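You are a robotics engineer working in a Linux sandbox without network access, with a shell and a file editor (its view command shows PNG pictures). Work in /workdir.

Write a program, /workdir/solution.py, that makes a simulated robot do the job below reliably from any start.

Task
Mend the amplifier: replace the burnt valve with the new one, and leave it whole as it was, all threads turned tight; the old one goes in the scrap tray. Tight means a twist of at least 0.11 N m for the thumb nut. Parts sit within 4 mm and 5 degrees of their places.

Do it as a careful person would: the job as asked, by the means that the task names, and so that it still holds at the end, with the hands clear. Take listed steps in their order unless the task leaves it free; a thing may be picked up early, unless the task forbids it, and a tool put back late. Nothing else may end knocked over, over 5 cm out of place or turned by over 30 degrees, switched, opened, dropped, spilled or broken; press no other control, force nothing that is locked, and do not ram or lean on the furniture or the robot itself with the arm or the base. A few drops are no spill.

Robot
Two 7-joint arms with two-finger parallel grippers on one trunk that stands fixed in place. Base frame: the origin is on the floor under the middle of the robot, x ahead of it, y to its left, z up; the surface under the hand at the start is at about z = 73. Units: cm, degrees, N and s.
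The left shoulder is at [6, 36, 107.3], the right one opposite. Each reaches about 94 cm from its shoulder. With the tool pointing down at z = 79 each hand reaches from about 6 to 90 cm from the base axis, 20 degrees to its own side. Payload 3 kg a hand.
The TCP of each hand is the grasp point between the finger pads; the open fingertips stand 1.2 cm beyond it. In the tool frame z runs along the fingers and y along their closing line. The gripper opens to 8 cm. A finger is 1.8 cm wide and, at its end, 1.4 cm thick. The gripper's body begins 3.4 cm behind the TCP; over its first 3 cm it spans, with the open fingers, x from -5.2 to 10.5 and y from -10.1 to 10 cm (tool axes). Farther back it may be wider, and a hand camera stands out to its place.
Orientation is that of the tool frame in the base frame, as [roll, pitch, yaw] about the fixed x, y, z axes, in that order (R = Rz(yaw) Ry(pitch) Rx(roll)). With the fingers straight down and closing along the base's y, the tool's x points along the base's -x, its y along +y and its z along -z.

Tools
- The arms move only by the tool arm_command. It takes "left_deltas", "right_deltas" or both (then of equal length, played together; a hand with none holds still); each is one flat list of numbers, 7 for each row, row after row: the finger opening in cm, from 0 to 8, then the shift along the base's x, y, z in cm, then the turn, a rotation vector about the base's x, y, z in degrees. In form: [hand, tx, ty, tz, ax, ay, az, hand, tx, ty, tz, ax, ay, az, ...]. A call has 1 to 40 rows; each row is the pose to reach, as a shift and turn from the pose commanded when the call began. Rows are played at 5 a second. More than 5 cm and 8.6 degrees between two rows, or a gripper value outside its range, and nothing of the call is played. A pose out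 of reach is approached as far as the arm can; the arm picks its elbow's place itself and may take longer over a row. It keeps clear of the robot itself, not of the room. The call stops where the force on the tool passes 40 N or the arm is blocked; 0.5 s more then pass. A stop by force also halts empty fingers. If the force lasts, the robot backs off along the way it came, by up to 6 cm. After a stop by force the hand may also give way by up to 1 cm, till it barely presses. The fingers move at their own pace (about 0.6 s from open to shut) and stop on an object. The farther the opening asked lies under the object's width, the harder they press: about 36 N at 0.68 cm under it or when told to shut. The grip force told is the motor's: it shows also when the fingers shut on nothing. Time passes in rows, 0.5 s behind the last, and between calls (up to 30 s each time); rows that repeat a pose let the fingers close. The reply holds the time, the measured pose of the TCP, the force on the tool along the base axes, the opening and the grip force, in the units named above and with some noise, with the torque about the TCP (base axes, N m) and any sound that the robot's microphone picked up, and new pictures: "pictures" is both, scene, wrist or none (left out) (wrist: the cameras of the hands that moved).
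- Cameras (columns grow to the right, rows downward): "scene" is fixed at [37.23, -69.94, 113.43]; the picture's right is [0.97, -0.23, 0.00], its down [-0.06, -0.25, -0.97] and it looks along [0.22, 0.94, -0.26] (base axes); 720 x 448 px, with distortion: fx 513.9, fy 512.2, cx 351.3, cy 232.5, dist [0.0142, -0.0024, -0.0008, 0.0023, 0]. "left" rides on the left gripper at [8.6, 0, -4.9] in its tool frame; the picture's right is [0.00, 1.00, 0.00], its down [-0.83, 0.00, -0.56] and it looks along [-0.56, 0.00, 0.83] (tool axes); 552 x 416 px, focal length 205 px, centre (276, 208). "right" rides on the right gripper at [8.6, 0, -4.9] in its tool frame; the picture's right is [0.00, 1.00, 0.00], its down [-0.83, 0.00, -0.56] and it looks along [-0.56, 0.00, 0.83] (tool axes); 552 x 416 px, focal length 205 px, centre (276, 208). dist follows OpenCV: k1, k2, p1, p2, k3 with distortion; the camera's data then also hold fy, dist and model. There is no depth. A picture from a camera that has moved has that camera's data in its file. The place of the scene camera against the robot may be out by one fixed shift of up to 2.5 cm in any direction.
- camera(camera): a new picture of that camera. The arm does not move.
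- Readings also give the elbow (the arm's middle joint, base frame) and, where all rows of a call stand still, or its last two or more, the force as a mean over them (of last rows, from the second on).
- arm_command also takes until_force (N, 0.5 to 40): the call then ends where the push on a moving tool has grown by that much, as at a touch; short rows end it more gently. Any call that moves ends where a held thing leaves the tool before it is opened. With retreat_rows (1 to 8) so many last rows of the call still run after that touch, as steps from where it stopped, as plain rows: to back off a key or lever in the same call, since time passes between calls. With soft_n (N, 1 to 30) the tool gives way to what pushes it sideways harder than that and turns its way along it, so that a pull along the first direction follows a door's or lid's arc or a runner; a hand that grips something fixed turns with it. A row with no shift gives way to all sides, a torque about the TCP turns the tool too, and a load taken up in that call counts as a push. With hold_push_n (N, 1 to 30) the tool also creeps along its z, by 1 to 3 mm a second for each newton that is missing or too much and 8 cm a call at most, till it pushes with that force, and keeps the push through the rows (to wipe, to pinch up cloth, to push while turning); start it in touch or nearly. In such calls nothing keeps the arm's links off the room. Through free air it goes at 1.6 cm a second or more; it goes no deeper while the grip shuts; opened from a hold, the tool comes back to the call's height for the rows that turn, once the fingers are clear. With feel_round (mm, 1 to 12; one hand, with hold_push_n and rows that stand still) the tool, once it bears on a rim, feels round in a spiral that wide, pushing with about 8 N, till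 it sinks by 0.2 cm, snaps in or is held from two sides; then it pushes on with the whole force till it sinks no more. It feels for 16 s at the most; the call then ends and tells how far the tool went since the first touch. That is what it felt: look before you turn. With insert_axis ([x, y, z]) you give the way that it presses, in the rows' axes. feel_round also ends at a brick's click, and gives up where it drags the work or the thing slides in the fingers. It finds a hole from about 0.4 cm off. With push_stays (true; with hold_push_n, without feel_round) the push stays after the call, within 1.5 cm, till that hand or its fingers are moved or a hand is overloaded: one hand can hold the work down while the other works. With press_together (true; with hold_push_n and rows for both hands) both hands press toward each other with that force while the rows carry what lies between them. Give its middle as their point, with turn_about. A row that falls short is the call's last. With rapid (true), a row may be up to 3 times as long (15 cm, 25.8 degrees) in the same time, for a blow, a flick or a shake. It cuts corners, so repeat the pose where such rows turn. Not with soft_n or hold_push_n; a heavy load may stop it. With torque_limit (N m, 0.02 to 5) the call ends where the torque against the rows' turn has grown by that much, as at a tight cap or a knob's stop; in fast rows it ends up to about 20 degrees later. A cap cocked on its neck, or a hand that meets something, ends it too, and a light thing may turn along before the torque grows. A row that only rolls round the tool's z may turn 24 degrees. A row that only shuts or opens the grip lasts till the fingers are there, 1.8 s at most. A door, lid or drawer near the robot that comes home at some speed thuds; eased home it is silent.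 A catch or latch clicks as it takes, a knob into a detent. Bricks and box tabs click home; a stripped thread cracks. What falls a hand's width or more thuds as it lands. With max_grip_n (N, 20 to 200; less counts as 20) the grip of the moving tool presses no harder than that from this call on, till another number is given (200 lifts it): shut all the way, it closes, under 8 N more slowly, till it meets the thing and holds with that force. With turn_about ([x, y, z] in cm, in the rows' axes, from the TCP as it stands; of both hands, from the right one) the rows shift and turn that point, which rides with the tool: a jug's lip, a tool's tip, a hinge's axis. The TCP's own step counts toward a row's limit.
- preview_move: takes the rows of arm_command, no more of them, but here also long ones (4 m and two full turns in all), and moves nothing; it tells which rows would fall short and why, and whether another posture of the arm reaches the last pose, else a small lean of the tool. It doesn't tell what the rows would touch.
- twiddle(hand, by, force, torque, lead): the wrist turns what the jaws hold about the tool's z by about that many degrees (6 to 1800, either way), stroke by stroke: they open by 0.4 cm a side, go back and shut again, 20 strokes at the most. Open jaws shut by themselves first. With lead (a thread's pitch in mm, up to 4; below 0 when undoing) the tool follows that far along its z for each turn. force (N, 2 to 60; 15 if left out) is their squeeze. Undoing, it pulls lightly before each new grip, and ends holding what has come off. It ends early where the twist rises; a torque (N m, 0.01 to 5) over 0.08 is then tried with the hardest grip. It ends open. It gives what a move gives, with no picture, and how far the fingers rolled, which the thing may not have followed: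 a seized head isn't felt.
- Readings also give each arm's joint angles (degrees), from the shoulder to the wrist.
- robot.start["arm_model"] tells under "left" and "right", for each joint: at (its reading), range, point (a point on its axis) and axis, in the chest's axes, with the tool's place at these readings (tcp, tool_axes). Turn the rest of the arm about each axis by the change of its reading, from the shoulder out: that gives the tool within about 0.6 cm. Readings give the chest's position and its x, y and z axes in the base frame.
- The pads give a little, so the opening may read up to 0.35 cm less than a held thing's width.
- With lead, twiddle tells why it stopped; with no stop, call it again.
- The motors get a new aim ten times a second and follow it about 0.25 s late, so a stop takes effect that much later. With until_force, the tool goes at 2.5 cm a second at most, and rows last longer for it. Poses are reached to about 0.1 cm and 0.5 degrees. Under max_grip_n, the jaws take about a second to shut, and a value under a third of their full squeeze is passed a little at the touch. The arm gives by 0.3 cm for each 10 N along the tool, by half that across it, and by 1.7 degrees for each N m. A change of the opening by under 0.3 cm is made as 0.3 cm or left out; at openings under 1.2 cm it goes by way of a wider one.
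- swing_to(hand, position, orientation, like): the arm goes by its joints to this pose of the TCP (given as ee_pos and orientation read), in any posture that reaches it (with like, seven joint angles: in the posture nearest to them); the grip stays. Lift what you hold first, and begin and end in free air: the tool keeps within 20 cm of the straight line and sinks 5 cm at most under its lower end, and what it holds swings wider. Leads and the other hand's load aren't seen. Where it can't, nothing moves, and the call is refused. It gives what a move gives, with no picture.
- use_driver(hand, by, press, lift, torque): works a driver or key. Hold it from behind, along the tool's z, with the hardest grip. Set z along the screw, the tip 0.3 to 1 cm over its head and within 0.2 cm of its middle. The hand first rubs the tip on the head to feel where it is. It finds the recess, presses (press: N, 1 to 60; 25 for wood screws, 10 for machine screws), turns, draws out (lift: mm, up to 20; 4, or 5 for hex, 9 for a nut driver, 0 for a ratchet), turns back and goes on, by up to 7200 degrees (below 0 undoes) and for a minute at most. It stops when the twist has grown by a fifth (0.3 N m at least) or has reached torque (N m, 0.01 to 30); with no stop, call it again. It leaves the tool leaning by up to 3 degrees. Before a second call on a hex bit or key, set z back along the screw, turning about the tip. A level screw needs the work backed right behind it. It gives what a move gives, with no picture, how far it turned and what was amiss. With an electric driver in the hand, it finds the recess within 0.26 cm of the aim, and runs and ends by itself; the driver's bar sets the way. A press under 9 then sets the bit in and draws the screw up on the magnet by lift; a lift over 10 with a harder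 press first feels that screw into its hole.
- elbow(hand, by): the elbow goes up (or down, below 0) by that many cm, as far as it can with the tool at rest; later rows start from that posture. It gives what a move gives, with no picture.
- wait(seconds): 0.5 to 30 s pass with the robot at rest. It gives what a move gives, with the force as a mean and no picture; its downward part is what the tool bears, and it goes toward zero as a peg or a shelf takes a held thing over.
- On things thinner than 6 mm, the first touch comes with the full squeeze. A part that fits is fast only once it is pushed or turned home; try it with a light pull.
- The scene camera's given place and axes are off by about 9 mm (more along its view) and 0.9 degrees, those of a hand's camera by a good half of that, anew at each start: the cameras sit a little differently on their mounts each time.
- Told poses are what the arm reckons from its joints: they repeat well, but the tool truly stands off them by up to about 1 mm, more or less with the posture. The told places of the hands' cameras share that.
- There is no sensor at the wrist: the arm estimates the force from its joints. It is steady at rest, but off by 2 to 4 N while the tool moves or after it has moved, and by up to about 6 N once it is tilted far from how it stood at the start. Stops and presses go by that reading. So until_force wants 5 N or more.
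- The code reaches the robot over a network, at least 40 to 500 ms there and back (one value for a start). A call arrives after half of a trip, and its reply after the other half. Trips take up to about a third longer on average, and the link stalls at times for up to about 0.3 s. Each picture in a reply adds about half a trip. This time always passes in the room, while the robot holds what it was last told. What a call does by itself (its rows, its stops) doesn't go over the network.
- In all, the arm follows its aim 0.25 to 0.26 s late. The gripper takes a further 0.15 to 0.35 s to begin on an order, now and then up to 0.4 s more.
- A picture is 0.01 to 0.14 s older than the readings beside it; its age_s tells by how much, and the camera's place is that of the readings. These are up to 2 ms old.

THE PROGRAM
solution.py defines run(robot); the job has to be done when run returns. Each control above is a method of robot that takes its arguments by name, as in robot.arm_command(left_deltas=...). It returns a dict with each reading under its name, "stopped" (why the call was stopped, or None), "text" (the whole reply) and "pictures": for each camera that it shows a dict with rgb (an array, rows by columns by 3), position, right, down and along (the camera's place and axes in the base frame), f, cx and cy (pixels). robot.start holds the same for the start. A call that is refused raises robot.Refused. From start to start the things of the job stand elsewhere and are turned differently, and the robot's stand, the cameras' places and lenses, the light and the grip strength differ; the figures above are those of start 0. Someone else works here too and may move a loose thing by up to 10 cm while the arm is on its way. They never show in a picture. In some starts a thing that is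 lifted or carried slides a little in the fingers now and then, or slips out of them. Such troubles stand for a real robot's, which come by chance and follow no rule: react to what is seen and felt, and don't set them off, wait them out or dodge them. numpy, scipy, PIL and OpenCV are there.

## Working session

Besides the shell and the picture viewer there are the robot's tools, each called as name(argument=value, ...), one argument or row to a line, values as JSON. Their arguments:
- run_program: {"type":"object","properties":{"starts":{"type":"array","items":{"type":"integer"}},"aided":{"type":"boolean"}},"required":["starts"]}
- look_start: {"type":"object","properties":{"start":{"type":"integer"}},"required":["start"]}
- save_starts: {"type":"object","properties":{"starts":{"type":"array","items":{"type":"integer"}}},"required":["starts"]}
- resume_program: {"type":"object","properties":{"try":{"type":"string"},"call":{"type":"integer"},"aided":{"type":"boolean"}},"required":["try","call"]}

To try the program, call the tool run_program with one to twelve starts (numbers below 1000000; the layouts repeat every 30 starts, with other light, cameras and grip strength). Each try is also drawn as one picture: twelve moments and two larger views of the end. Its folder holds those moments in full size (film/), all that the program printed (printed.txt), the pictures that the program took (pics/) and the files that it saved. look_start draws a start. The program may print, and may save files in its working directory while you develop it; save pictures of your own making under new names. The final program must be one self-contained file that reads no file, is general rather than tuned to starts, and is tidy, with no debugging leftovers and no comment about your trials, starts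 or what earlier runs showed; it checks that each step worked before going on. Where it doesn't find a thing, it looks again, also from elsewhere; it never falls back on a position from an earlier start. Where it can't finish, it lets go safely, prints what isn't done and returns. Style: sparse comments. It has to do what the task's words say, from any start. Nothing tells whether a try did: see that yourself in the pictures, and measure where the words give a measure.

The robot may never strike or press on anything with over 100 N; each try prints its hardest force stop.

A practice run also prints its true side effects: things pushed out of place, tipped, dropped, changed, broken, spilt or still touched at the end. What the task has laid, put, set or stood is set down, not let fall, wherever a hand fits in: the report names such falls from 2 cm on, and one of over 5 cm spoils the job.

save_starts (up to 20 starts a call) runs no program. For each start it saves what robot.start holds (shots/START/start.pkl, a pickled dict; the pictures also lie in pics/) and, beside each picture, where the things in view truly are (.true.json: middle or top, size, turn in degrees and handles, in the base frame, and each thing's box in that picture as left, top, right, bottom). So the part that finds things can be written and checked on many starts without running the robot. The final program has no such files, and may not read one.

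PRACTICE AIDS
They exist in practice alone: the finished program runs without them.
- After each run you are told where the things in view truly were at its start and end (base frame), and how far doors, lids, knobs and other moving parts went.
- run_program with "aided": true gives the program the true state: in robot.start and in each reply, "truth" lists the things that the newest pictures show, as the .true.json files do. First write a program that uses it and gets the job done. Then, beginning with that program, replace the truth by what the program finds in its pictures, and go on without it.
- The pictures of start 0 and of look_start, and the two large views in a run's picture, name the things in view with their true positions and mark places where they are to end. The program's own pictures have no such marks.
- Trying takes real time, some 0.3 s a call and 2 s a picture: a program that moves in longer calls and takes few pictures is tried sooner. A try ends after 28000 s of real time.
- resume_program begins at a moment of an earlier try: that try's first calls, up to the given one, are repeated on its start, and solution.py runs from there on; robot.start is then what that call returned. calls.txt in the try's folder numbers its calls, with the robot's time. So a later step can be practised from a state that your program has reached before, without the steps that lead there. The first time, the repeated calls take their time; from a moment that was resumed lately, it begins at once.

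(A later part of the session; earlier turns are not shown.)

```bash
cd /workdir && cat src/job.py
```

```text
# The job

TRIES = 6
LOOKOUTS = ((-14, -10), (-14, 14), (4, -24), (4, 24), (-10, -42), (-10, 44), (16, -10), (16, 12))
MEETING = np.array([45, 0, 102.0])
BASE_GRIP, SIDEWAYS = MEETING - 4.4 * UP, spin(X, 90) @ upright(90)
PROBES = np.vstack([np.zeros(3), circle(0.25, 0, n=4), circle(0.5, 0, n=8)])


class Job:
    def __init__(self, robot):
        self.robot = robot
        self.left, self.right = Arm(robot, "left"), Arm(robot, "right")
        self.nuts = [Part("thumb nut", ANY_NUT, NUT_BODY, self.left if y > 0 else self.right, (x, y, 0, PLATE),
                          (-16, 6 + 1.2 * y + x)) for x, y, _ in sorted(STUDS, key=lambda stud: -stud[1])]
        self.cage = Part("valve cage", CAGE, CAGE_BODY, self.left, (0, 0, -90, 79.2), (-1, 29), (-90,))
        self.damper = Part("valve damper", DAMPER, DAMPER_BODY, self.left, (0, -1.7, -90, 86.5), (-16, 30), (0, -90))
        self.burnt = Part("burnt valve", BURNT, VALVE_BODY, self.right, parking=(-17, -14))
        self.valve = Part("new valve", VALVE, VALVE_BODY, self.right, parking=(-17, -14))
        self.tray = Part("scrap tray", TRAY, None, self.right, parking=(6, -20))
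        self.burnt.fitted, self.socket = True, None

    def steps(self):
        return [("find the amplifier with the left hand", self.calibrate, self.left),
                ("find the amplifier with the right hand", self.calibrate, self.right),
                *[("take a thumb nut off", self.take_off, nut) for nut in self.nuts[::-1]],
                ("take the cage off", self.take_off, self.cage),
                ("take the damper off", self.take_off, self.damper),
                ("put the burnt valve in the scrap tray", self.scrap, self.burnt),
                ("plug the new valve in", self.plug_in, self.valve),
                ("put the damper back", self.put_back, self.damper),
                ("put the cage back", self.put_back, self.cage),
                *[("turn a thumb nut tight", self.screw_on, nut) for nut in self.nuts]]

    def attempt(self, step, *what):
        for tried in range(TRIES):
            try:
                if tried:
                    self.settle()
                step(*what)
                return True
            except (Setback, self.robot.Refused) as trouble:
                print(f"Setback: {trouble}")
        return False

    def settle(self):
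        """Let things come to rest, and get both hands empty and clear."""
        reply = self.robot.wait(seconds=3)
        for arm in (self.left, self.right):
            arm.read(reply, anew=True)
            if not arm.load:
                arm.release(min(8.0, max(arm.opening, arm.gap + 1.0)))
            arm.rise()
        for arm in (self.right, self.left):
            if arm.load:
                self.put_aside(arm)

    def finish(self):
        self.settle()
        self.left.rest()
        self.right.rest()

    def other(self, arm):
        return self.right if arm is self.left else self.left

    def use(self, arm):
        self.other(arm).rest()
        return arm

    # Finding things

    def rough_amp(self, arm):
        view = View(self.robot.start["pictures"][arm.side], arm.mount)
        for y in (0, 25, -20, None):
            place, alike = search(view, WHOLE_AMP, [62, 5, 0], 35, 0.8, np.arange(-24, 25, 4.0))
            if alike > 0.65:
                return place
            if y is not None:
                arm.travel(np.array([48, y, 112.0]), upright(0), 8.0)
                view = arm.look()
        raise Setback("the amplifier is not to be seen")

    def calibrate(self, arm):
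        """Work out the amplifier's place and the camera's mounting from the nuts, seen from several sides."""
        amp = self.other(arm).amp or self.rough_amp(arm)
        middle = amp.at(0, 6 * arm.sign, 98)
        poses = [(amp.at(-14, y * arm.sign, 106), upright(0)) for y in (26, 10)]
        sights = []
        for pos, rot in poses + [(middle, arm.facing(middle, roll)) for roll in (95, 20, -55, -130)]:
            self.use(arm).travel(pos, rot, 8.0)
            view = arm.look()
            sights += [(view, stud, pixel) for stud in STUDS
                       if (pixel := nut_pixel(view, amp.at(*stud[:2], 90.2))) is not None]

        def misses(n):
            out = [0.6 * n[:6], [5 * (n[9] - 90.2)]]
            for view, stud, pixel in sights:
                view.remount(n[:6])
                out.append(view.project(Place(n[6:8], n[8]).at(*stud[:2], n[9])) - pixel)
            return np.concatenate(out)

        solved = least_squares(misses, [*arm.mount, *amp.xy, amp.yaw, 90.2], loss="soft_l1", f_scale=0.4)
        if len(sights) < 9 or np.median(np.abs(solved.fun[7:])) > 0.5:
            self.other(arm).amp = self.other(arm).amp if len(sights) >= 4 else None
            raise Setback("the thumb nuts were not seen well enough")
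        arm.mount, arm.amp = solved.x[:6], Place(solved.x[6:8], solved.x[8])

    def check_amp(self, arm):
        """Look whether the amplifier has moved, and follow it; gives the view."""
        amp = arm.amp
        self.use(arm).travel(amp.at(0, 0, 97), upright(amp.yaw), 8.0)
        view = arm.look()
        marks = stud_marks(self.nuts, self.cage.fitted)
        place, alike = search(view, marks, amp.at(), 1.0, 0.15, amp.yaw + np.arange(-3, 3.1))
        if alike < 0.45:
            rough, _ = search(view, CAGED_AMP if self.cage.fitted else OPEN_AMP, amp.at(), 13, 0.6,
                              amp.yaw + np.arange(-45, 46, 3.0))
            place, alike = search(view, marks, rough.at(), 2.0, 0.15, rough.yaw + np.arange(-6, 6.1))
        if alike < 0.35:
            raise Setback("the amplifier's studs are not to be seen")
        if differ(amp.pose(), place.pose(), 0.3, 1.5):
            for each in (self.left, self.right):
                each.amp = Place.of(place.pose() @ inv(amp.pose()) @ each.amp.pose())
            return self.check_amp(arm)
        return view

    def blocks(self, arm, part):
        """The tall things that the hand has to clear while it handles a part."""
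        amp = arm.amp
        blocks = [Block(amp, (-5.7, 10.8), (-12.6, 12.6), CHASSIS), Block(amp, (-7.5, -5), (-12.6, 12.6), 77.6),
                  Block(amp, (-4, 4), (-10, 10), PLATE), Block(amp, (4, 10.8), (-10, 10), 88),
                  Block(amp, (22, 60), (-200, 200), 95)]
        blocks += [Block(Place(amp.at(*nut.seat[:2])), (-half, half), (-half, half), 90.2)
                   for nut in self.nuts for half in [1.0 if nut.fitted else 0.3]]
        if self.cage.fitted:
            blocks.append(Block(amp, (-0.6, 0.6), (-4.5, 4.5), 91.9))
        elif part is not self.cage and self.cage.berth:
            blocks.append(Block(self.cage.berth, (-10, 10), (-4, 4), 85.7))
        return blocks

    def spot(self, arm, view, part, centre, radius):
        """The best sighting of a part on any of the surfaces it may rest on, or None."""
        taken = [nut.near for nut in self.nuts if nut is not part and nut.near is not None] * (part in self.nuts)

        def on(floor):
            def allowed(centres):
                x, y, _ = np.abs(arm.amp.local(centres) - [2.55 * (floor != PLATE), 0, 0]).T
                ok = (x < 4) & (y < 10) if floor == PLATE else ((x < 8.3) & (y < 12.6)) == (floor != BENCH)
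                for pos in taken:
                    ok &= norm(centres - pos, axis=1) > 1.6
                return ok
            return allowed

        floors = [BENCH] + ([part.seat[3]] if part.seat else []) + [CHASSIS] * (part in self.nuts)
        for floor in floors[::-1] if part.fitted else floors:
            if seen := part.spot(view, centre, radius, floor, on(floor)):
                return seen
        return None

    def find(self, part):
        """Look round till a part is seen from above; gives the arm that is there, its view and the sighting."""
        amp = part.arm.amp
        first = amp.at(*part.seat[:2]) if part.fitted else amp.at(*part.parking) if part.near is None else part.near
        for place in [first] + sorted((amp.at(*xy) for xy in LOOKOUTS), key=lambda place: apart(place, first)):
            for _ in range(3):
                arm = min((part.arm, self.other(part.arm)),
                          key=lambda arm: max(apart(place, arm.shoulder), 77) if part is not self.tray else 0)
                self.use(arm).hover(place)
                view = arm.look()
                seen = self.spot(arm, view, part, place, 2.5) or self.spot(arm, view, part, place, 24)
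                if not seen:
                    break
                if apart(seen.pos, place) < 6:
                    part.near, part.yaw = seen.pos, seen.place.yaw
                    return arm, view, seen
                place = seen.pos
        raise Setback(f"the {part.name} is not to be found")

    # Picking up and laying down

    def inspect(self, arm, view, rough, obstacles):
        """Look at a nut from two more sides to tell which way up it rests."""
        def above(grasp):
            return frame(8 * UP) @ rough.hand_pose(grasp)

        views, sides = [view], arm.ranked(NUT.grasps, above, obstacles)
        second = next(side for side in sides if differ(side.pose, sides[0].pose, 1, 55))
        for side in (second, sides[0]):
            arm.travel(*split(above(side)), side.opening)
            views.append(arm.look())
        seen = resting_nut(views, rough)
        if seen.share < 0.5:
            raise Setback("what looked like a thumb nut is not one, or has moved")
        return seen

    def pick(self, part):
        """Take a part from where it rests, in the best grasp there is room for; gives the arm that holds it."""
        arm, view, seen = self.find(part)
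        obstacles = [] if part.seat and seen.floor == part.seat[3] and part not in self.nuts else self.blocks(arm, part)
        if seen.floor == BENCH:
            obstacles.append(Clutter(view, [carry(seen.pose, part.body)]))
        if part in self.nuts:
            seen = self.inspect(arm, view, seen, obstacles)
        grasps = arm.ranked(seen.look.grasps, seen.hand_pose, obstacles)
        grasp = next((grasp for grasp in grasps[:8] if arm.reaches(*split(seen.hand_pose(grasp)))), grasps[0])
        for height in (7.0, 3.5):
            pos, rot = split(seen.hand_pose(grasp))
            if height > 5:
                arm.travel(pos + height * UP, rot, grasp.opening)
            else:
                arm.go(pos + height * UP, rot, 2.0)
            closer = seen.again(arm.look())
            if not closer:
                raise Setback(f"the {part.name} is no longer where it was seen")
            seen = closer if height > 5 else seen
        arm.trim()
        arm.reach_down(pos[2])
        arm.grip(Load(part, seen.look, grasp))
        part.fitted = False
        if seen.floor == BENCH:
            part.berth = seen.place
        self.check_hold(arm)
        arm.go(arm.aim + 2.5 * UP, step=0.7)
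        arm.rise()
        return arm

    def fetch(self, part):
        """Get a part into its own arm's fingers the way it is fitted, laying it out anew where that is needed."""
        for _ in range(TRIES):
            arm = self.pick(part)
            if arm is part.arm and arm.load.grasp.handy:
                return arm
            self.put_aside(arm)
        raise Setback(f"the {part.name} could not be laid out for a good grasp")

    def check_hold(self, arm):
        """Compare a load with how it last looked in the fingers, and follow it; tells whether it has slid."""
        load = arm.load
        if not load.look.slack:
            return False
        seen = load.look.held(arm.look(), arm.pose @ (load.pose if load.last_seen is None else load.last_seen))
        if seen is None:
            return False
        seen = inv(arm.pose) @ seen
        slid = load.last_seen is not None and differ(seen, load.last_seen, *load.look.slack)
        if slid:
            load.pose = seen @ inv(load.last_seen) @ load.pose
        if slid or load.last_seen is None:
            load.last_seen = seen
        return slid

    def free_place(self, arm, load):
        """The bare stretch of bench nearest to a part's parking place where the hand can lay it."""
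        part = load.part
        for xy in (part.parking, *LOOKOUTS[:4]):
            wish = arm.amp.at(*xy, BENCH)
            self.use(arm).hover(wish)
            obstacles = self.blocks(arm, part) + [Clutter(arm.look())]
            span = np.arange(-15, 15.1, 1.5)
            options = [(0.05 * apart(centre, wish) + 0.02 * k, Place(centre, yaw))
                       for centre in wish + grid(span, span, [0]) for k, yaw in enumerate(part.yaws)
                       if centre[0] > 39 and apart(centre, part.arm.shoulder) < 72]
            best = None
            for cost, place in sorted(options, key=lambda option: option[0]):
                if best and cost > best[0]:
                    break
                pose = load.laid_at(place)
                pos, rot = load.hand_for(pose)
                cost += arm.strain(pos, rot) + part.arm.strain(place.at(), upright(place.yaw))
                footprint = carry(pose, part.body) * [1, 1, 0] + BENCH * UP
                if (cost < (best or [1.8])[0] and clearance(obstacles, footprint) > 2.8
                        and clearance(obstacles, carry(frame(pos, rot), HAND)) > 0.6 and arm.reaches(pos, rot)):
                    best = cost, place
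            if best:
                return best[1]
        raise Setback(f"there is no room to lay the {part.name} down")

    def put_aside(self, arm):
        part = arm.load.part
        if arm is self.left and arm.load.look is STANDING_VALVE:
            arm = self.pass_to_right()
        self.check_hold(arm)
        load = arm.load
        if part is not self.cage:
            part.berth = self.free_place(arm, load)
        pos, rot = load.hand_for(load.laid_at(part.berth))
        self.use(arm).travel(pos + 4.5 * UP, rot)
        touched = arm.touch(pos[2] - 0.8, step=0.4)
        if touched is not None and touched > pos[2] + 1.2:
            arm.rise()
            if part is self.cage:
                part.berth = Place(part.berth.at(-3, -2), part.berth.yaw)
            raise Setback(f"the {part.name} met something on its way down")
        arm.release(load.grasp.opening)
        part.near, part.yaw = part.berth.at(z=BENCH + 1), part.berth.yaw
        arm.go(arm.aim + 4 * UP, step=1.2)

    # Stripping and rebuilding

    def take_off(self, part):
        arm = part.arm
        if part.fitted:
            self.check_amp(arm)
        if part is self.cage and not part.berth:
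            part.berth = self.free_place(arm, Load(part, CAGE))
        self.put_aside(self.unscrew(part) if part.fitted and part in self.nuts else self.pick(part))

    def unscrew(self, nut):
        arm = nut.arm
        axis = arm.amp.at(*nut.seat[:2])
        arm.travel(level(axis, ABOVE), arm.stroke_start(1, axis), 2.8)
        if not NUT.spot(arm.look(), axis, 0.7, PLATE):
            nut.fitted, nut.near = False, axis
            raise Setback("a thumb nut is not on its stud")
        arm.go(level(axis, 92), step=1.5)
        arm.trim()
        arm.reach_down(90.3)
        arm.strokes(11, 1, axis)
        arm.grip(Load(nut, NUT))
        if arm.touch(arm.aim[2] + 1.5, 8.0, 0.3) is not None:
            arm.release(2.8)
            raise Setback("a thumb nut is still on its thread")
        nut.fitted = False
        self.check_hold(arm)
        return arm

    def put_back(self, part):
        """Lower the damper or the cage on to its seat, probing round where it stands on something."""
        if not part.fitted:
            self.check_amp(part.arm)
        arm = self.fetch(part)
        x, y, yaw, floor = part.seat
        home = Sighting(arm.load.look, Place(arm.amp.at(x, y), arm.amp.yaw + yaw), floor, 1)
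        pos, rot = arm.load.hand_for(home.pose)
        arm.travel(level(pos, arm.rise()), rot)
        self.check_hold(arm)
        pos, rot = arm.load.hand_for(home.pose)
        arm.go(level(pos, arm.aim[2]), rot)
        arm.trim()
        for offset in PROBES:
            arm.go(level(pos + offset, arm.aim[2]))
            touched = arm.touch(pos[2] - 0.7, step=0.4)
            if touched is None or touched < pos[2] + 0.3:
                break
            arm.go(level(arm.aim, touched + 0.7))
        if touched is None or touched > pos[2] + 0.3:
            raise Setback(f"the {part.name} did not find its seat")
        arm.release(arm.load.grasp.opening)
        part.fitted, part.yaw = True, home.place.yaw
        arm.go(arm.aim + 7 * UP, step=1.5)
        seen = home.again(arm.look())
        if not seen or differ(seen.pose, home.pose, 0.35, 3.5):
            raise Setback(f"the {part.name} does not sit in its place")

    def screw_on(self, nut):
        arm = nut.arm
        self.check_amp(arm)
        axis = arm.amp.at(*nut.seat[:2])
        if nut.fitted:
            arm.travel(level(axis, 92), arm.stroke_start(-1, axis), 2.8)
            arm.reach_down(90.72)
        else:
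            self.fetch(nut).travel(level(axis, 94), arm.stroke_start(-1, axis))
            if self.check_hold(arm):
                raise Setback("a thumb nut has slid in the fingers")
            axis = self.find_thread(arm, axis)
            nut.fitted, nut.near, arm.load = True, level(axis, PLATE + 1), None
        arm.strokes(11, -1, axis)
        arm.release(2.8)
        arm.go(level(axis, 90.3), arm.facing(axis, -15))
        reply = arm.read(self.robot.twiddle(hand=arm.side, by=400, force=60, torque=0.17, lead=0.8), anew=True)
        arm.opening = 2.8
        arm.go(level(arm.aim, ABOVE), step=1.5)
        seen = NUT.spot(arm.look(), axis, 0.7, PLATE)
        if not seen or apart(seen.pos, axis) > 0.3:
            nut.fitted = bool(seen)
            raise Setback("a thumb nut has not run down its stud")
        if "stopped:" not in reply["text"].partition("fingers rolled")[2]:
            raise Setback("a thumb nut does not feel tight")

    def find_thread(self, arm, axis):
        """Set the held nut on its stud; gives the stud's axis as felt."""
        arm.go(level(axis, 92), step=1.0)
        arm.trim()
        touched = arm.touch(90.45, step=0.15)
        if touched is not None and touched > 91.05:
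            arm.play([(arm.opening, arm.aim, arm.aim_rot)] * 3, hold_push_n=8, feel_round=4)
            axis, touched = arm.pos, arm.pos[2]
        if touched is None or touched > 91.05:
            raise Setback("a thumb nut did not find its stud")
        arm.go(level(axis, 90.72))
        return axis

    # The valves

    def pass_to_right(self):
        """Hand a valve from the left hand, which holds it from above, to the right, which takes its base."""
        top, side = self.left, self.right
        part = top.load.part
        self.use(top).travel(MEETING, upright(0))
        side.opening = 5.0
        side.go(BASE_GRIP - 12 * Y, SIDEWAYS)
        try:
            side.go(BASE_GRIP - 5 * Y, step=2.0)
            if side.move(BASE_GRIP, step=0.5, until_force=8):
                raise Setback(f"the right hand met the {part.name} too early")
            side.grip(Load(part, part.look))
            top.release(4.4)
            top.go(MEETING + 7 * UP, step=1.5)
            top.rest()
        finally:
            side.go(BASE_GRIP - 8 * Y, step=1.5)
            side.go(BASE_GRIP - 12 * Y, upright(90))
        return side

    def pass_to_left(self):
        top, side = self.left, self.right
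        side.travel(BASE_GRIP - 12 * Y, upright(90))
        side.go(BASE_GRIP - 6 * Y, SIDEWAYS)
        side.go(BASE_GRIP)
        try:
            top.travel(MEETING + 7 * UP, upright(0), 4.6)
            top.go(MEETING + 3.8 * UP)
            top.reach_down(MEETING[2])
            top.grip(Load(side.load.part, STANDING_VALVE))
            side.release(4.6)
        finally:
            if not top.load:
                top.go(MEETING + 7 * UP, step=1.5)
                top.rest()
            side.go(BASE_GRIP - 8 * Y, step=1.5)
            side.go(BASE_GRIP - 12 * Y, upright(90))
        side.rest()

    def unplug(self, burnt):
        arm = self.left
        view = self.check_amp(arm)
        caps = {y: view.sample(view.rgb.mean(2), view.project(arm.amp.at(0, y, 87.5) + VALVE_CAP)) for y in SOCKETS}
        milky = [y for y, cap in caps.items() if np.ptp(np.percentile(cap, (10, 90))) < 0.3 * np.median(cap)]
        if self.socket is None:
            if len(milky) != 1:
                raise Setback("the burnt valve cannot be told from the sound one")
            self.socket = milky[0]
        arm.travel(arm.amp.at(0, self.socket, 90), upright(arm.amp.yaw - 90), 4.4)
        arm.trim()
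        arm.reach_down(85.55)
        arm.grip(Load(burnt, STANDING_VALVE))
        if arm.move(level(arm.aim, 88), step=0.3):
            arm.release(4.4)
            raise Setback("the burnt valve does not come out")
        burnt.fitted = False
        arm.rise()

    def scrap(self, burnt):
        if burnt.fitted:
            self.unplug(burnt)
            self.pass_to_right()
        else:
            self.fetch(burnt)
        arm, _, tray = self.find(self.tray)
        walls = [Block(tray.place, (-6.25, 6.25), (side * 3.95, side * 4.25), 76.2) for side in (1, -1)]
        walls += [Block(tray.place, (side * 5.95, side * 6.25), (-4.25, 4.25), 76.2) for side in (1, -1)]
        obstacles, opening = walls + self.blocks(arm, burnt), arm.load.grasp.width + 0.8

        def laid(way):
            flip, skew, roll, dx, dy, lift = way
            return tray.place.pose(75 + lift) @ frame([dx, dy, 0], spin(UP, flip + skew) @ spin(X, roll) @ LYING)

        def merit(way):
            pos, rot = arm.load.hand_for(laid(way))
            room = clearance(obstacles, carry(frame(pos, rot), hand(opening)))
            return min(room, 0.6) - np.abs(way) @ [0, 0.004, 0.008, 0.05, 0.02, 0.2] - arm.strain(pos, rot)

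        pose = laid(max(product((0, 180), (0, -10, 10), (0, -10, 10), (0, -1, 1), (0, -0.5, 0.5), (0, 0.6, 1.2)), key=merit))
        pos, rot = arm.load.hand_for(pose)
        arm.travel(pos + 4.5 * UP, rot)
        if not tray.again(arm.look()):
            raise Setback("the scrap tray is no longer where it was seen")
        touched = arm.touch(pos[2] - 0.3, step=0.3)
        if touched is not None and touched > pos[2] + 1.0:
            raise Setback("the burnt valve met the tray's rim")
        arm.release(opening)
        burnt.near = pose[:3, 3]
        arm.go(pos + 5 * UP, step=1.2)
        arm, view, tray = self.find(self.tray)
        if search(view, BURNT.marks[:1], level(tray.pos, 75), 2, 0.5, tray.place.yaw + np.arange(0, 360, 10))[1] < 0.6:
            raise Setback("the burnt valve is not seen in the tray")

    def plug_in(self, valve):
        arm = self.left
        self.check_amp(arm)
        axis, rot = arm.amp.at(0, self.socket), upright(arm.amp.yaw - 90)
        if not valve.fitted:
            self.fetch(valve)
            self.pass_to_left()
            arm.travel(level(axis, 89), rot)
            arm.trim()
            self.find_socket(arm, axis)
            arm.release(4.4)
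            valve.fitted = True
            arm.go(level(axis, arm.aim[2]))
        else:
            arm.travel(level(axis, 90), rot, 4.4)
        arm.reach_down(85.7)
        try:
            arm.grip(Load(valve, STANDING_VALVE))
        except Setback:
            valve.fitted, valve.near = False, axis
            raise
        arm.load, arm.sounds = None, ""
        for force in (25, 36):
            if "snap" not in arm.sounds:
                arm.move(level(arm.aim, 84.6), step=0.15, until_force=force)
                arm.go(level(arm.aim, 85.6))
        arm.release(4.4)
        arm.go(level(axis, 91), step=1.5)
        if "snap" not in arm.sounds:
            arm.release(0.0)
            touched = arm.touch(88.2)
            arm.move(level(axis, 87.6), step=0.15, until_force=36)
            arm.go(level(axis, 91))
            if "snap" not in arm.sounds and (touched is None or touched > 88.85):
                raise Setback("the new valve has not snapped home")

    def find_socket(self, arm, axis):
        """Probe with the held valve till its spigot drops into the socket."""
        heights = []
        for offset in PROBES:
            arm.go(level(axis + offset, arm.aim[2]))
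            heights.append(arm.touch(85.0))
            if heights[-1] is None:
                raise Setback("the new valve did not meet its socket")
            if heights[-1] < max(86.2, max(heights) - 0.6):
                return
            arm.go(level(arm.aim, heights[-1] + 1.4))
            if heights[-1] > heights[0] + 0.6:
                arm.go(level(axis, arm.aim[2]))
                arm.touch(85.0)
                return
        raise Setback("the new valve did not find its socket")


def run(robot):
    job = Job(robot)
    steps = job.steps()
    while steps and job.attempt(*steps[0][1:]):
        del steps[0]
    clear = job.attempt(job.finish)
    undone = [name for name, *_ in steps] + ["get the hands empty and clear"] * (not clear)
    print("Not done: " + "; ".join(undone) if undone else "The amplifier is mended.")
```

```bash
cd /workdir && cat src/see.py src/things.py
```

```text
# Pictures

def ramp(value, low, high):
    return np.clip((value - low) / (high - low), 0, 1)


class View:
    """A hand camera's picture, balanced on the bench's colour and sorted into colour classes."""

    def __init__(self, picture, mount):
        self.picture = picture
        self.remount(mount)
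        rgb = cv2.GaussianBlur(picture["rgb"].astype(np.float32), (0, 0), 0.6)
        hue, sat, _ = cv2.split(cv2.cvtColor(rgb, cv2.COLOR_RGB2HSV))
        green = (hue > 95) & (hue < 190) & (sat > 0.11) & (sat < 0.45)
        if green.mean() > 0.05:
            rgb *= np.float32([104, 132, 116]) / np.median(rgb[green], 0)
        self.rgb = rgb
        hue, sat, val = cv2.split(cv2.cvtColor(rgb, cv2.COLOR_RGB2HSV))

        def hues(low, high, soft):
            return ramp(np.abs(wrap(hue - (low + high) / 2)), (high - low) / 2 + soft, (high - low) / 2)

        warm, chroma = (rgb[..., 0] + 4) / (rgb[..., 1] + 4), sat * val
        grey = ramp(rgb[..., 1] - rgb[..., 0], 0.13 * val + 3, 0.07 * val + 2) * ramp(sat, 0.4, 0.25)
        glare = hues(25, 60, 8) * ramp(sat, 0.08, 0.16) * ramp(val, 190, 220)
        self.classes = {
            "bench": hues(115, 170, 12) * ramp(sat, 0.09, 0.14) * ramp(chroma, 8, 14) * ramp(chroma, 56, 46),
            "brass": np.maximum(glare, hues(40, 60, 5) * ramp(sat, 0.28, 0.42) * ramp(val, 45, 100)),
            "olive": np.maximum(glare, hues(37, 68, 8) * ramp(sat, 0.2, 0.55) * ramp(val, 20, 50)),
            "orange": hues(18, 34, 5) * ramp(sat, 0.55, 0.65) * ramp(val, 60, 90),
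            "red": hues(-8, 12, 6) * ramp(sat, 0.45, 0.6) * ramp(val, 70, 110),
            "blue": hues(200, 230, 10) * ramp(sat, 0.25, 0.35),
            "brown": ramp(warm, 0.95, 1.08) * ramp(val, 130, 95) * ramp(chroma, 55, 40),
            "dark": ramp(val, 115, 85) * np.maximum(grey, ramp(val, 45, 30)),
            "grey": grey * ramp(val, 45, 70),
            "light": grey * ramp(val, 90, 130),
        }
        self.classes["other"] = 1 - self.classes["bench"]

    def remount(self, mount):
        axes = np.array([self.picture[name] for name in ("right", "down", "along")], float)
        self.origin = np.array(self.picture["position"]) + mount[:3] @ axes
        self.axes = Rotation.from_rotvec(mount[3:], degrees=True).as_matrix() @ axes

    def project(self, points):
        q = (points - self.origin) @ self.axes.T
        return q[..., :2] / np.maximum(q[..., 2:], 0.5) * self.picture["f"] + [self.picture["cx"] - 0.5, self.picture["cy"] - 0.5]

    def inside(self, pixels, margin=2):
        return ((pixels >= margin) & (pixels <= np.array(self.rgb.shape[1::-1]) - 1 - margin)).all(-1)

    def sample(self, image, pixels):
        flat = pixels.reshape(-1, 2).astype(np.float32)
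        rows = np.resize(flat, (len(flat) // 1024 + 1, 1024, 2))
        out = cv2.remap(np.float32(image), rows, None, cv2.INTER_LINEAR)
        return out.reshape(-1, *image.shape[2:])[:len(flat)].reshape(pixels.shape[:-1] + image.shape[2:])

    def shows(self, name, points):
        return self.sample(self.classes[name], self.project(points))


def likeness(view, marks, centres, yaw):
    """How well the marks (class, weight, points) of a thing match the view, at most 1, for each centre."""
    total = sum(weight * view.shows(name, centres[:, None] + points @ spin(UP, yaw).T).mean(1)
                for name, weight, points in marks)
    return total / sum(weight for _, weight, _ in marks if weight > 0)


def search(view, marks, centre, radius, step, yaws, allowed=None):
    """The best matching place around a centre, and its likeness."""
    centre, turn = np.array(centre, float), abs(yaws[1] - yaws[0]) if len(yaws) > 1 else 0
    for _ in range(3):
        spread = step * np.arange(-np.ceil(radius / step), np.ceil(radius / step) + 1)
        centres = centre + grid(spread, spread, [0])
        if allowed:
            centres, allowed = centres[allowed(centres)], None
            if not len(centres):
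                return Place(centre), 0.0
        scores = np.array([likeness(view, marks, centres, yaw) for yaw in yaws])
        i, j = np.unravel_index(scores.argmax(), scores.shape)
        centre, yaw = centres[j], yaws[i]
        radius, step, turn = step, step / 2.5, turn / 2.5
        yaws = yaw + turn * np.arange(-2, 3) if turn else [yaw]
    return Place(centre, yaw), float(scores.max())


def outline(view, pieces):
    """Samples along the pieces' outlines: the piece, two point numbers and a share between them."""
    samples, first = [], 0
    for k, piece in enumerate(pieces):
        pixels = view.project(piece)
        hull = cv2.convexHull(np.float32(pixels), returnPoints=False)[:, 0]
        for a, b in zip(hull, np.roll(hull, -1)):
            n = int(min(norm(pixels[b] - pixels[a]), 400) / 4) + 1
            samples += [(k, first + a, first + b, (j + 0.5) / n) for j in range(n)]
        first += len(piece)
    samples = np.array(samples)
    return (*samples[:, :3].astype(int).T, samples[:, 3:])


def colour_edges(view, pixels, colours):
    """Where along each row of pixels its colour class ends, and how clearly."""
    profile = np.zeros(pixels.shape[:2])
    for colour in set(colours) - {""}:
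        profile[colours == colour] = view.sample(view.classes[colour], pixels[colours == colour])
    inner = np.cumsum(profile - 0.5, 1)
    best = inner.argmax(1)
    peak = inner.max(1)
    return best, ramp(np.minimum(peak, peak - inner[:, -1]), 1, 5)


def sharp_edges(view, pixels):
    """Where along each row of pixels the picture changes most, and how clearly."""
    profile = view.sample(view.rgb, pixels)
    change = norm(profile[:, :-12] - profile[:, 12:], axis=2)
    best = change.argmax(1)
    return best + 6, ramp(change.max(1), 6, 25) * (best > 0) * (best < change.shape[1] - 1)


def fit(view, shape, start, leeway, colours=(), sharp=True):
    """Adjust the numbers of shape(numbers) till its outlines lie on edges; also gives the share that does."""
    numbers = start = np.array(start, float)
    scale = view.picture["f"] / norm(np.vstack(shape(start)).mean(0) - view.origin)
    stages = [(2 + cm * scale, True) for cm in (0.8, 0.6, 0.4) if colours] + [(px, False) for px in (2.75, 2.25) if sharp]
    for reach, by_colour in stages:
        piece, a, b, share = outline(view, shape(numbers))
        pixels = view.project(np.vstack(shape(numbers)))
        side = pixels[b] - pixels[a]
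        spots = pixels[a] + share * side
        normals = side[:, ::-1] * [1, -1] / (norm(side, axis=1, keepdims=True) + 1e-9)
        offsets = np.arange(-reach, reach + 0.01, 0.125)
        across = spots[:, None] + offsets[:, None] * normals[:, None]
        best, clear = colour_edges(view, across, np.array(colours)[piece]) if by_colour else sharp_edges(view, across)
        seen = view.inside(spots, reach)
        edges, weight = spots + offsets[best, None] * normals, clear * seen

        def misses(trial):
            pixels = view.project(np.vstack(shape(trial)))
            off = ((pixels[a] + share * (pixels[b] - pixels[a]) - edges) * normals).sum(1)
            return np.concatenate([weight * off, 0.3 * (trial - start) / leeway])

        solved = least_squares(misses, numbers, loss="soft_l1" if by_colour else "cauchy", f_scale=reach / 5, x_scale=leeway)
        numbers = solved.x
    return numbers, float((weight * (np.abs(solved.fun[:len(a)]) < 0.4 * reach)).sum() / max(seen.sum(), 8))


class Patch:
    """The part of a view that shows a small brass thing, to be compared with drawings of it."""
    SIZE = 48

    def __init__(self, view, centre):
        pixels = view.project(centre + np.vstack([circle(1.45, 0), circle(1.0, -1, 1)]))
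        self.view, self.corner, self.scale = view, pixels.min(0), self.SIZE / np.ptp(pixels, axis=0)
        pixels = self.corner + grid(range(self.SIZE), range(self.SIZE), [0])[:, 1::-1] / self.scale
        metal, light = view.sample(view.classes["olive"], pixels), np.log(view.sample(view.rgb.max(2), pixels) + 8)
        light = np.clip(light - np.median(light[metal >= min(0.5, metal.max())]), -1.2, 0.5)
        self.features = np.array([metal, 1.3 * light * view.sample(view.classes["other"], pixels)])
        self.features -= self.features.mean(1, keepdims=True)

    def agreement(self, faces):
        """The share of the patch's variation that is explained by giving each visible face one colour."""
        drawing = np.zeros((self.SIZE, self.SIZE), np.uint8)
        for k in np.argsort([0.001 * k - norm(face.mean(0) - self.view.origin) for k, face in enumerate(faces)]):
            hull = cv2.convexHull(np.float32((self.view.project(faces[k]) - self.corner) * self.scale))
            cv2.fillConvexPoly(drawing, np.int32(16 * hull), int(k) + 1, shift=4)
        sums = np.array([np.bincount(drawing.ravel(), feature) for feature in self.features])
        return (sums ** 2 / np.maximum(np.bincount(drawing.ravel()), 1)).sum() / ((self.features ** 2).sum() + 1e-9)


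# The things of the job

STUDS = corners(2.8, 8.8, 0)
SOCKETS = (-4.6, 1.2)
CHASSIS_MARKS = [("blue", 0.5, grid((-4, -1, 2, 5), (-11.6, 11.6), [CHASSIS])),
                 ("bench", -0.6, grid((-5, 0, 5), (-11, 0, 11), [CHASSIS]))]
CAGED_AMP = CHASSIS_MARKS + [("dark", 0.7, grid((-3, -2, 2, 3), (-6, -3, 0, 3, 6), [PLATE]))]
WHOLE_AMP = CAGED_AMP + [("brass", 1, around(STUDS, circle(0.5, 90.2, n=5)))]
OPEN_AMP = CHASSIS_MARKS + [("blue", 0.5, grid((-4.8, -3.8), np.linspace(-11, 11, 8), [CHASSIS])),
                            ("blue", -0.5, grid((-4, -1, 2, 5), (-13.6, 13.6), [CHASSIS])),
                            ("blue", -0.3, grid([-6.8], np.linspace(-11, 11, 8), [CHASSIS]))]
VALVE_CAP = np.vstack([circle(radius, 0) for radius in (0.3, 0.6, 0.9)])
LYING = spin(Y, 90)

SHARE = attrgetter("share")
Grasp = namedtuple("Grasp", "pose opening width cost handy tip", defaults=(0.0, False, 0.0))


def stud_marks(nuts, caged):
    """The marks of the four studs, each with its nut or bare."""
    inner, outer = [], []
    for nut in nuts:
        stud = level(nut.seat, 0)
        if nut.fitted:
            inner.append(stud + circle(0.8, 89.5, 90.2, n=12))
            outer.append(stud + circle(1.25, 89.5, 90.2, n=12))
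        else:
            inner.append(stud + circle(0.18, 88.9, 89.35, 89.8, n=8))
            outer.append(stud + np.vstack([circle(0.42, 89.4, 89.9, n=8), circle(0.15, 90.15, n=8)]))
        if not caged:
            inner.append(stud + circle(0.3, 83, 85, 87, 88.4, n=8))
            outer.append(stud + circle(0.65, 83, 85, 87, 88.4, n=8))
    return [("olive", 1, np.vstack(inner)), ("olive", -0.5, np.vstack(outer))]


def nut_pixel(view, top):
    """Where the view shows the middle of a nut's top that is expected near this point, or None."""
    if not view.inside(view.project(top), 15):
        return None
    place, alike = search(view, NUT.marks, top - 0.425 * UP, 2.4, 0.2, [0])
    found, share = fit(view, lambda n: [level(n, top[2]) + circle(n[2], 0)], [*place.xy, 1.0], np.array([0.5, 0.5, 0.1]))
    return view.project(level(found, top[2])) if alike > 0.5 and share > 0.75 else None


class Look(namedtuple("Look", "height marks pieces grasps colours tilt period step sharp least slack",
                      defaults=(None, (), np.eye(3), 180, 0.8, True, (0.6, 0.4), None))):
    """How a thing looks in one way of resting, with its origin `height` above the support."""

    def pose(self, place, floor):
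        return place.pose(floor + self.height) @ frame(0, self.tilt)

    def outlines(self, pose):
        return [carry(pose, piece) for piece in self.pieces]

    def refine(self, view, place, floor):
        numbers, share = fit(view, lambda n: self.outlines(self.pose(Place(n, n[2]), floor)), [*place.xy, place.yaw],
                             np.array([0.5, 0.5, 4.0]), self.colours, self.sharp)
        return Sighting(self, Place(numbers, numbers[2] if self.period else 0), floor, share)

    def spot(self, view, centre, radius, floor=BENCH, allowed=None, yaws=None):
        """A sighting within a radius of a centre, or None."""
        yaws, refused = np.arange(0, self.period or 1, 10.0) if yaws is None else yaws, []

        def open_to(centres):
            ok = allowed(centres) if allowed else np.ones(len(centres), bool)
            for xy in refused:
                ok &= norm(centres[:, :2] - xy, axis=1) > 2
            return ok

        for _ in range(3):
            place, alike = search(view, self.marks, level(centre, floor + self.height), radius, self.step, yaws, open_to)
            if alike < self.least[0]:
                break
            seen = self.refine(view, place, floor) if self.pieces else Sighting(self, place, floor, alike)
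            if seen.share > self.least[1] and apart(seen.place.xy, place.xy) < 2:
                return seen
            refused.append(place.xy)
        return None

    def held(self, view, pose):
        """The pose of the thing near the one expected between the fingers, or None."""
        def shifted(n):
            return start @ frame(n[:3], Rotation.from_rotvec(n[3:], degrees=True).as_matrix())

        best, most = None, 0.45
        for dx, dz, tilt in sorted(product((0, -0.3, 0.3, -0.6, 0.6), (0, -0.3, -0.6, 0.3), (0, -12, 12)), key=norm):
            start = frame(dz * UP) @ pose @ frame(dx * X, spin(Y, tilt))
            numbers, share = fit(view, lambda n: self.outlines(shifted(n)), np.zeros(6),
                                 np.array([0.5, 0.1, 0.5, 1, 5, 1]), self.colours)
            if share > most:
                best, most = shifted(numbers), share
            if most > 0.72:
                break
        return best


class Sighting(namedtuple("Sighting", "look place floor share")):
    @property
    def pose(self):
        return self.look.pose(self.place, self.floor)

    @property
    def pos(self):
        return self.pose[:3, 3]

    def again(self, view):
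        """The same thing as another view shows it, or None if it has gone from here."""
        turns = [-5, 0, 5] if self.look.period and self.look.pieces else [0]
        seen = self.look.spot(view, self.pos, 0.8, self.floor, yaws=self.place.yaw + np.array(turns))
        if seen and not differ(seen.pose, self.pose, 1.0, 15):
            return seen if self.look.pieces else self
        return None

    def hand_pose(self, grasp):
        return self.place.pose(self.floor) @ grasp.pose


def resting_nut(views, rough):
    """The way of resting and the place that explain a nut's views best."""
    patches = [Patch(view, rough.pos) for view in views]

    def sighting(look, n):
        pose = look.pose(Place(n, n[2]), rough.floor)
        faces = [carry(pose, face) for face in NUT_FACES]
        return Sighting(look, Place(n, n[2]), rough.floor, np.mean([patch.agreement(faces) for patch in patches]))

    def climb(look, yaw):
        ways = np.diag([1, 1, 70.0])[:3 if look.period else 2]
        best = sighting(look, [*rough.place.xy, yaw])
        for step in np.repeat((0.2, 0.1, 0.05), 3):
            here = np.array([*best.place.xy, best.place.yaw])
            best = max(best, *(sighting(look, here + step * way) for way in (*ways, *-ways)), key=SHARE)
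        return best

    return max((climb(look, yaw) for look in RESTING_NUTS for yaw in range(0, look.period or 1, 45)), key=SHARE)


def nut_grasps():
    return [Grasp(frame(1.42 * UP, upright(yaw)), 3.0, 1.88, handy=True) for yaw in range(0, 360, 15)]


def tipping_grasps(height, turn, yaws=(0,)):
    """Leaning grasps from which the wrist turns the nut's top upward, and plain ones to take it out of a corner."""
    grasps = []
    for yaw, (flip, share) in product(yaws, ((0, 0.66), (180, 0.34))):
        for tip in (turn, 0):
            lean = spin(Y, share * tip)
            inward = lean @ [-0.7, 0, 0.7] if tip else UP
            corner = lean @ [0.9 * bool(tip), 0, -1.2]
            pos = height * UP - inward * (height - 0.12) / inward[2] - corner
            pose = frame(0, spin(UP, yaw)) @ frame(pos, lean @ upright(flip))
            grasps.append(Grasp(pose, 3.0, 1.88, 0.6 * (not tip), tip=tip if flip else -tip))
    return grasps


def bar_grasps(z, opening, width):
    return [Grasp(frame([dx, 0, z], upright(flip)), opening, width, 0.3 * bool(dx or flip), not (dx or flip))
            for dx, flip in product((0, -2, 2), (0, 180))]


def valve_grasps():
    grasps = []
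    for along, flip, skew, roll in product((-2.1, -1, 0, 1, 2, 3), (0, 180), (0, -10, 10, -20, 20, -30, 30, -40, 40),
                                           (0, -12, 12)):
        handy = not grasps
        rot = spin(UP, skew) @ spin(X, roll) @ upright(flip)
        opening = (3.3 + 1.8 * abs(np.sin(np.radians(skew)))) / np.cos(np.radians(skew)) + 1.0
        cost = 0.3 * (not handy) + 0.004 * abs(skew) + 0.015 * abs(roll) + 0.02 * abs(along)
        grasps.append(Grasp(frame([along, 0, 1.55] - rot[:, 2] * (0.7 if roll else 0), rot), opening, 3.05, cost, handy))
    return grasps


NUT_BODY = np.vstack([circle(0.98, -0.425, 0.425), circle(0.58, -0.875)])
NUT_FACES = [circle(0.98, -0.425, 0.425), circle(0.55, -0.875, -0.425), circle(0.98, 0.425), circle(0.98, -0.425),
             circle(0.55, -0.875), circle(0.25, 0.425), circle(0.25, -0.875)]
NUT = Look(0.875, [("brass", 1, circle(0.62, 0.425, n=8)), ("brass", -0.6, circle(1.25, 0.425, n=12)),
                   ("brass", -0.15, circle(0, 0.425, n=1))],
           [NUT_BODY, circle(0.24, 0.425), circle(0.98, 0.425)], nut_grasps(),
           period=0, step=0.3, least=(0.4, 0.5), slack=(0.2, 6))
ANY_NUT = Look(0.8, [("olive", 1, circle(0.55, 0, n=10)), ("olive", -0.7, circle(1.6, 0, n=12))], [],
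               period=0, step=0.3, least=(0.55, 0))
RESTING_NUTS = [NUT, ANY_NUT._replace(height=0.425, tilt=spin(Y, 180), grasps=tipping_grasps(0.425, 73, range(0, 360, 30))),
                ANY_NUT._replace(height=1.0, tilt=spin(Y, 53), period=360, grasps=tipping_grasps(1.0, 53)),
                ANY_NUT._replace(height=0.98, tilt=spin(Y, 90), period=360, grasps=tipping_grasps(0.98, 70))]

CAGE = Look(9.7, [("dark", 1, grid(np.linspace(-9.5, 9.5, 8), (-3.5, -1.8, 1.8, 3.5), [0])),
                  ("dark", -0.5, border(10.6, 4.6, 0)), ("light", 0.2, grid((-3, -1.5, 0, 1.5, 3), [0], [2.9]))],
            [corners(10, 4, 0)], bar_grasps(12.2, 4.0, 0.92), ("dark",), least=(0.55, 0.35), slack=(0.15, 1.5))
DAMPER = Look(1.5, [("red", 1, grid(np.linspace(-4.6, 4.6, 6), (-1.6, 0, 1.6), [0])),
                    ("red", -0.7, border(5.6, 2.6, 0))],
              [corners(5, 2, 0, -1.5)], bar_grasps(1.4, 5.5, 3.94), ("red",), least=(0.7, 0.5), slack=(0.15, 2))
TRAY = Look(3.2, [("orange", 1, np.vstack([border(5.8, 3.8, 0), border(5.2, 3.2, 0)])),
                  ("orange", -0.5, border(6.9, 4.9, 0))],
            [np.vstack([corners(6.25, 3.6, 0, -3.1), corners(5.6, 4.25, 0, -3.1)])], colours=("other",), least=(0.4, 0.3))

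BESIDE_VALVE = np.vstack([grid((-2.5, -1, 0.5, 2, 3.5), (-2.3, 2.3), [0]), grid((-5.6, 5.6), (-1, 0, 1), [0])])
VALVE = Look(1.55, [("brown", 1, grid((-2.8, -2.1, -1.4), (-1, 0, 1), [0])),
                    ("grey", 1, grid((0.3, 1.2, 2.1, 3), (-0.7, 0, 0.7), [0])), ("bench", 0.7, BESIDE_VALVE)],
             [circle(1.53, -3.2, -1.0), np.vstack([circle(1.17, -1.0, 3.4), circle(0.6, 4.2)])], valve_grasps(),
             ("brown", "other"), LYING, 360, sharp=False, least=(0.7, 0.36))
BURNT = Look(1.55, [("dark", 1, grid((-2.8, -1.6, -0.4, 0.8, 2), (-1, 0, 1), [0])),
                    ("light", 0.7, grid((3.5, 3.9), (-0.6, 0, 0.6), [0])), ("dark", -0.7, BESIDE_VALVE)],
             [np.vstack([circle(1.53, -3.2, -1.0), circle(1.42, 2.8)]), np.vstack([circle(1.42, 3.2), circle(1.0, 4.3)])],
             VALVE.grasps, ("dark", "light"), LYING, 360, sharp=False, least=(0.65, 0.3))
STANDING_VALVE = Look(4.4, [], [], [Grasp(frame(6.65 * UP, upright(0)), 4.4, 2.9)])

CAGE_BODY = np.vstack([border(10, 4, -9.7), corners(10, 4, 0, -9.7), grid((-6, -2, 2, 6), [0], [-9.7])])
DAMPER_BODY = np.vstack([border(5, 2, -1.5), corners(5, 2, 0, -1.5)])
VALVE_BODY = np.vstack([circle(1.55, -3.2, -1.0, n=12), circle(1.45, 1.2, 3.5, n=12), circle(0.9, -4.4, 4.4, n=6)])


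class Part:
    """A movable thing: the arm that fits it, its seat on the amplifier (x, y, yaw, floor), and where it is."""

    def __init__(self, name, look, body, arm, seat=None, parking=None, yaws=(0, 45, -45, 90, -90, 135, -135, 180)):
        self.name, self.look, self.body, self.arm = name, look, body, arm
        self.seat, self.parking, self.yaws = seat, parking, yaws
        self.fitted, self.near, self.berth, self.yaw = seat is not None, None, None, seat[2] if seat else 0.0

    def spot(self, view, centre, radius, floor=BENCH, allowed=None):
        seen = self.look.spot(view, centre, radius, floor, allowed)
        if seen and self.look.period == 180:
            seen.place.yaw = self.yaw + wrap(seen.place.yaw - self.yaw, 180)
        return seen


class Load:
    """A part in the fingers: its pose in the tool's frame, and the attitude to lay it down in."""

    def __init__(self, part, look, grasp=None):
        self.part, self.look, self.grasp, self.last_seen = part, look, grasp or look.grasps[0], None
        self.pose = inv(self.grasp.pose) @ look.pose(Place([0, 0]), 0)
        self.attitude = self.grasp.pose[:3, :3] @ spin(Y, self.grasp.tip) @ self.pose[:3, :3]

    def lowest(self, rot):
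        return (carry(self.pose, self.part.body) @ rot.T)[:, 2].min()

    def hand_for(self, pose):
        return split(pose @ inv(self.pose))

    def laid_at(self, place):
        """The part's pose when it is laid on the bench at this place."""
        return place.pose(BENCH - (self.part.body @ self.attitude[2]).min()) @ frame(0, self.attitude)
```

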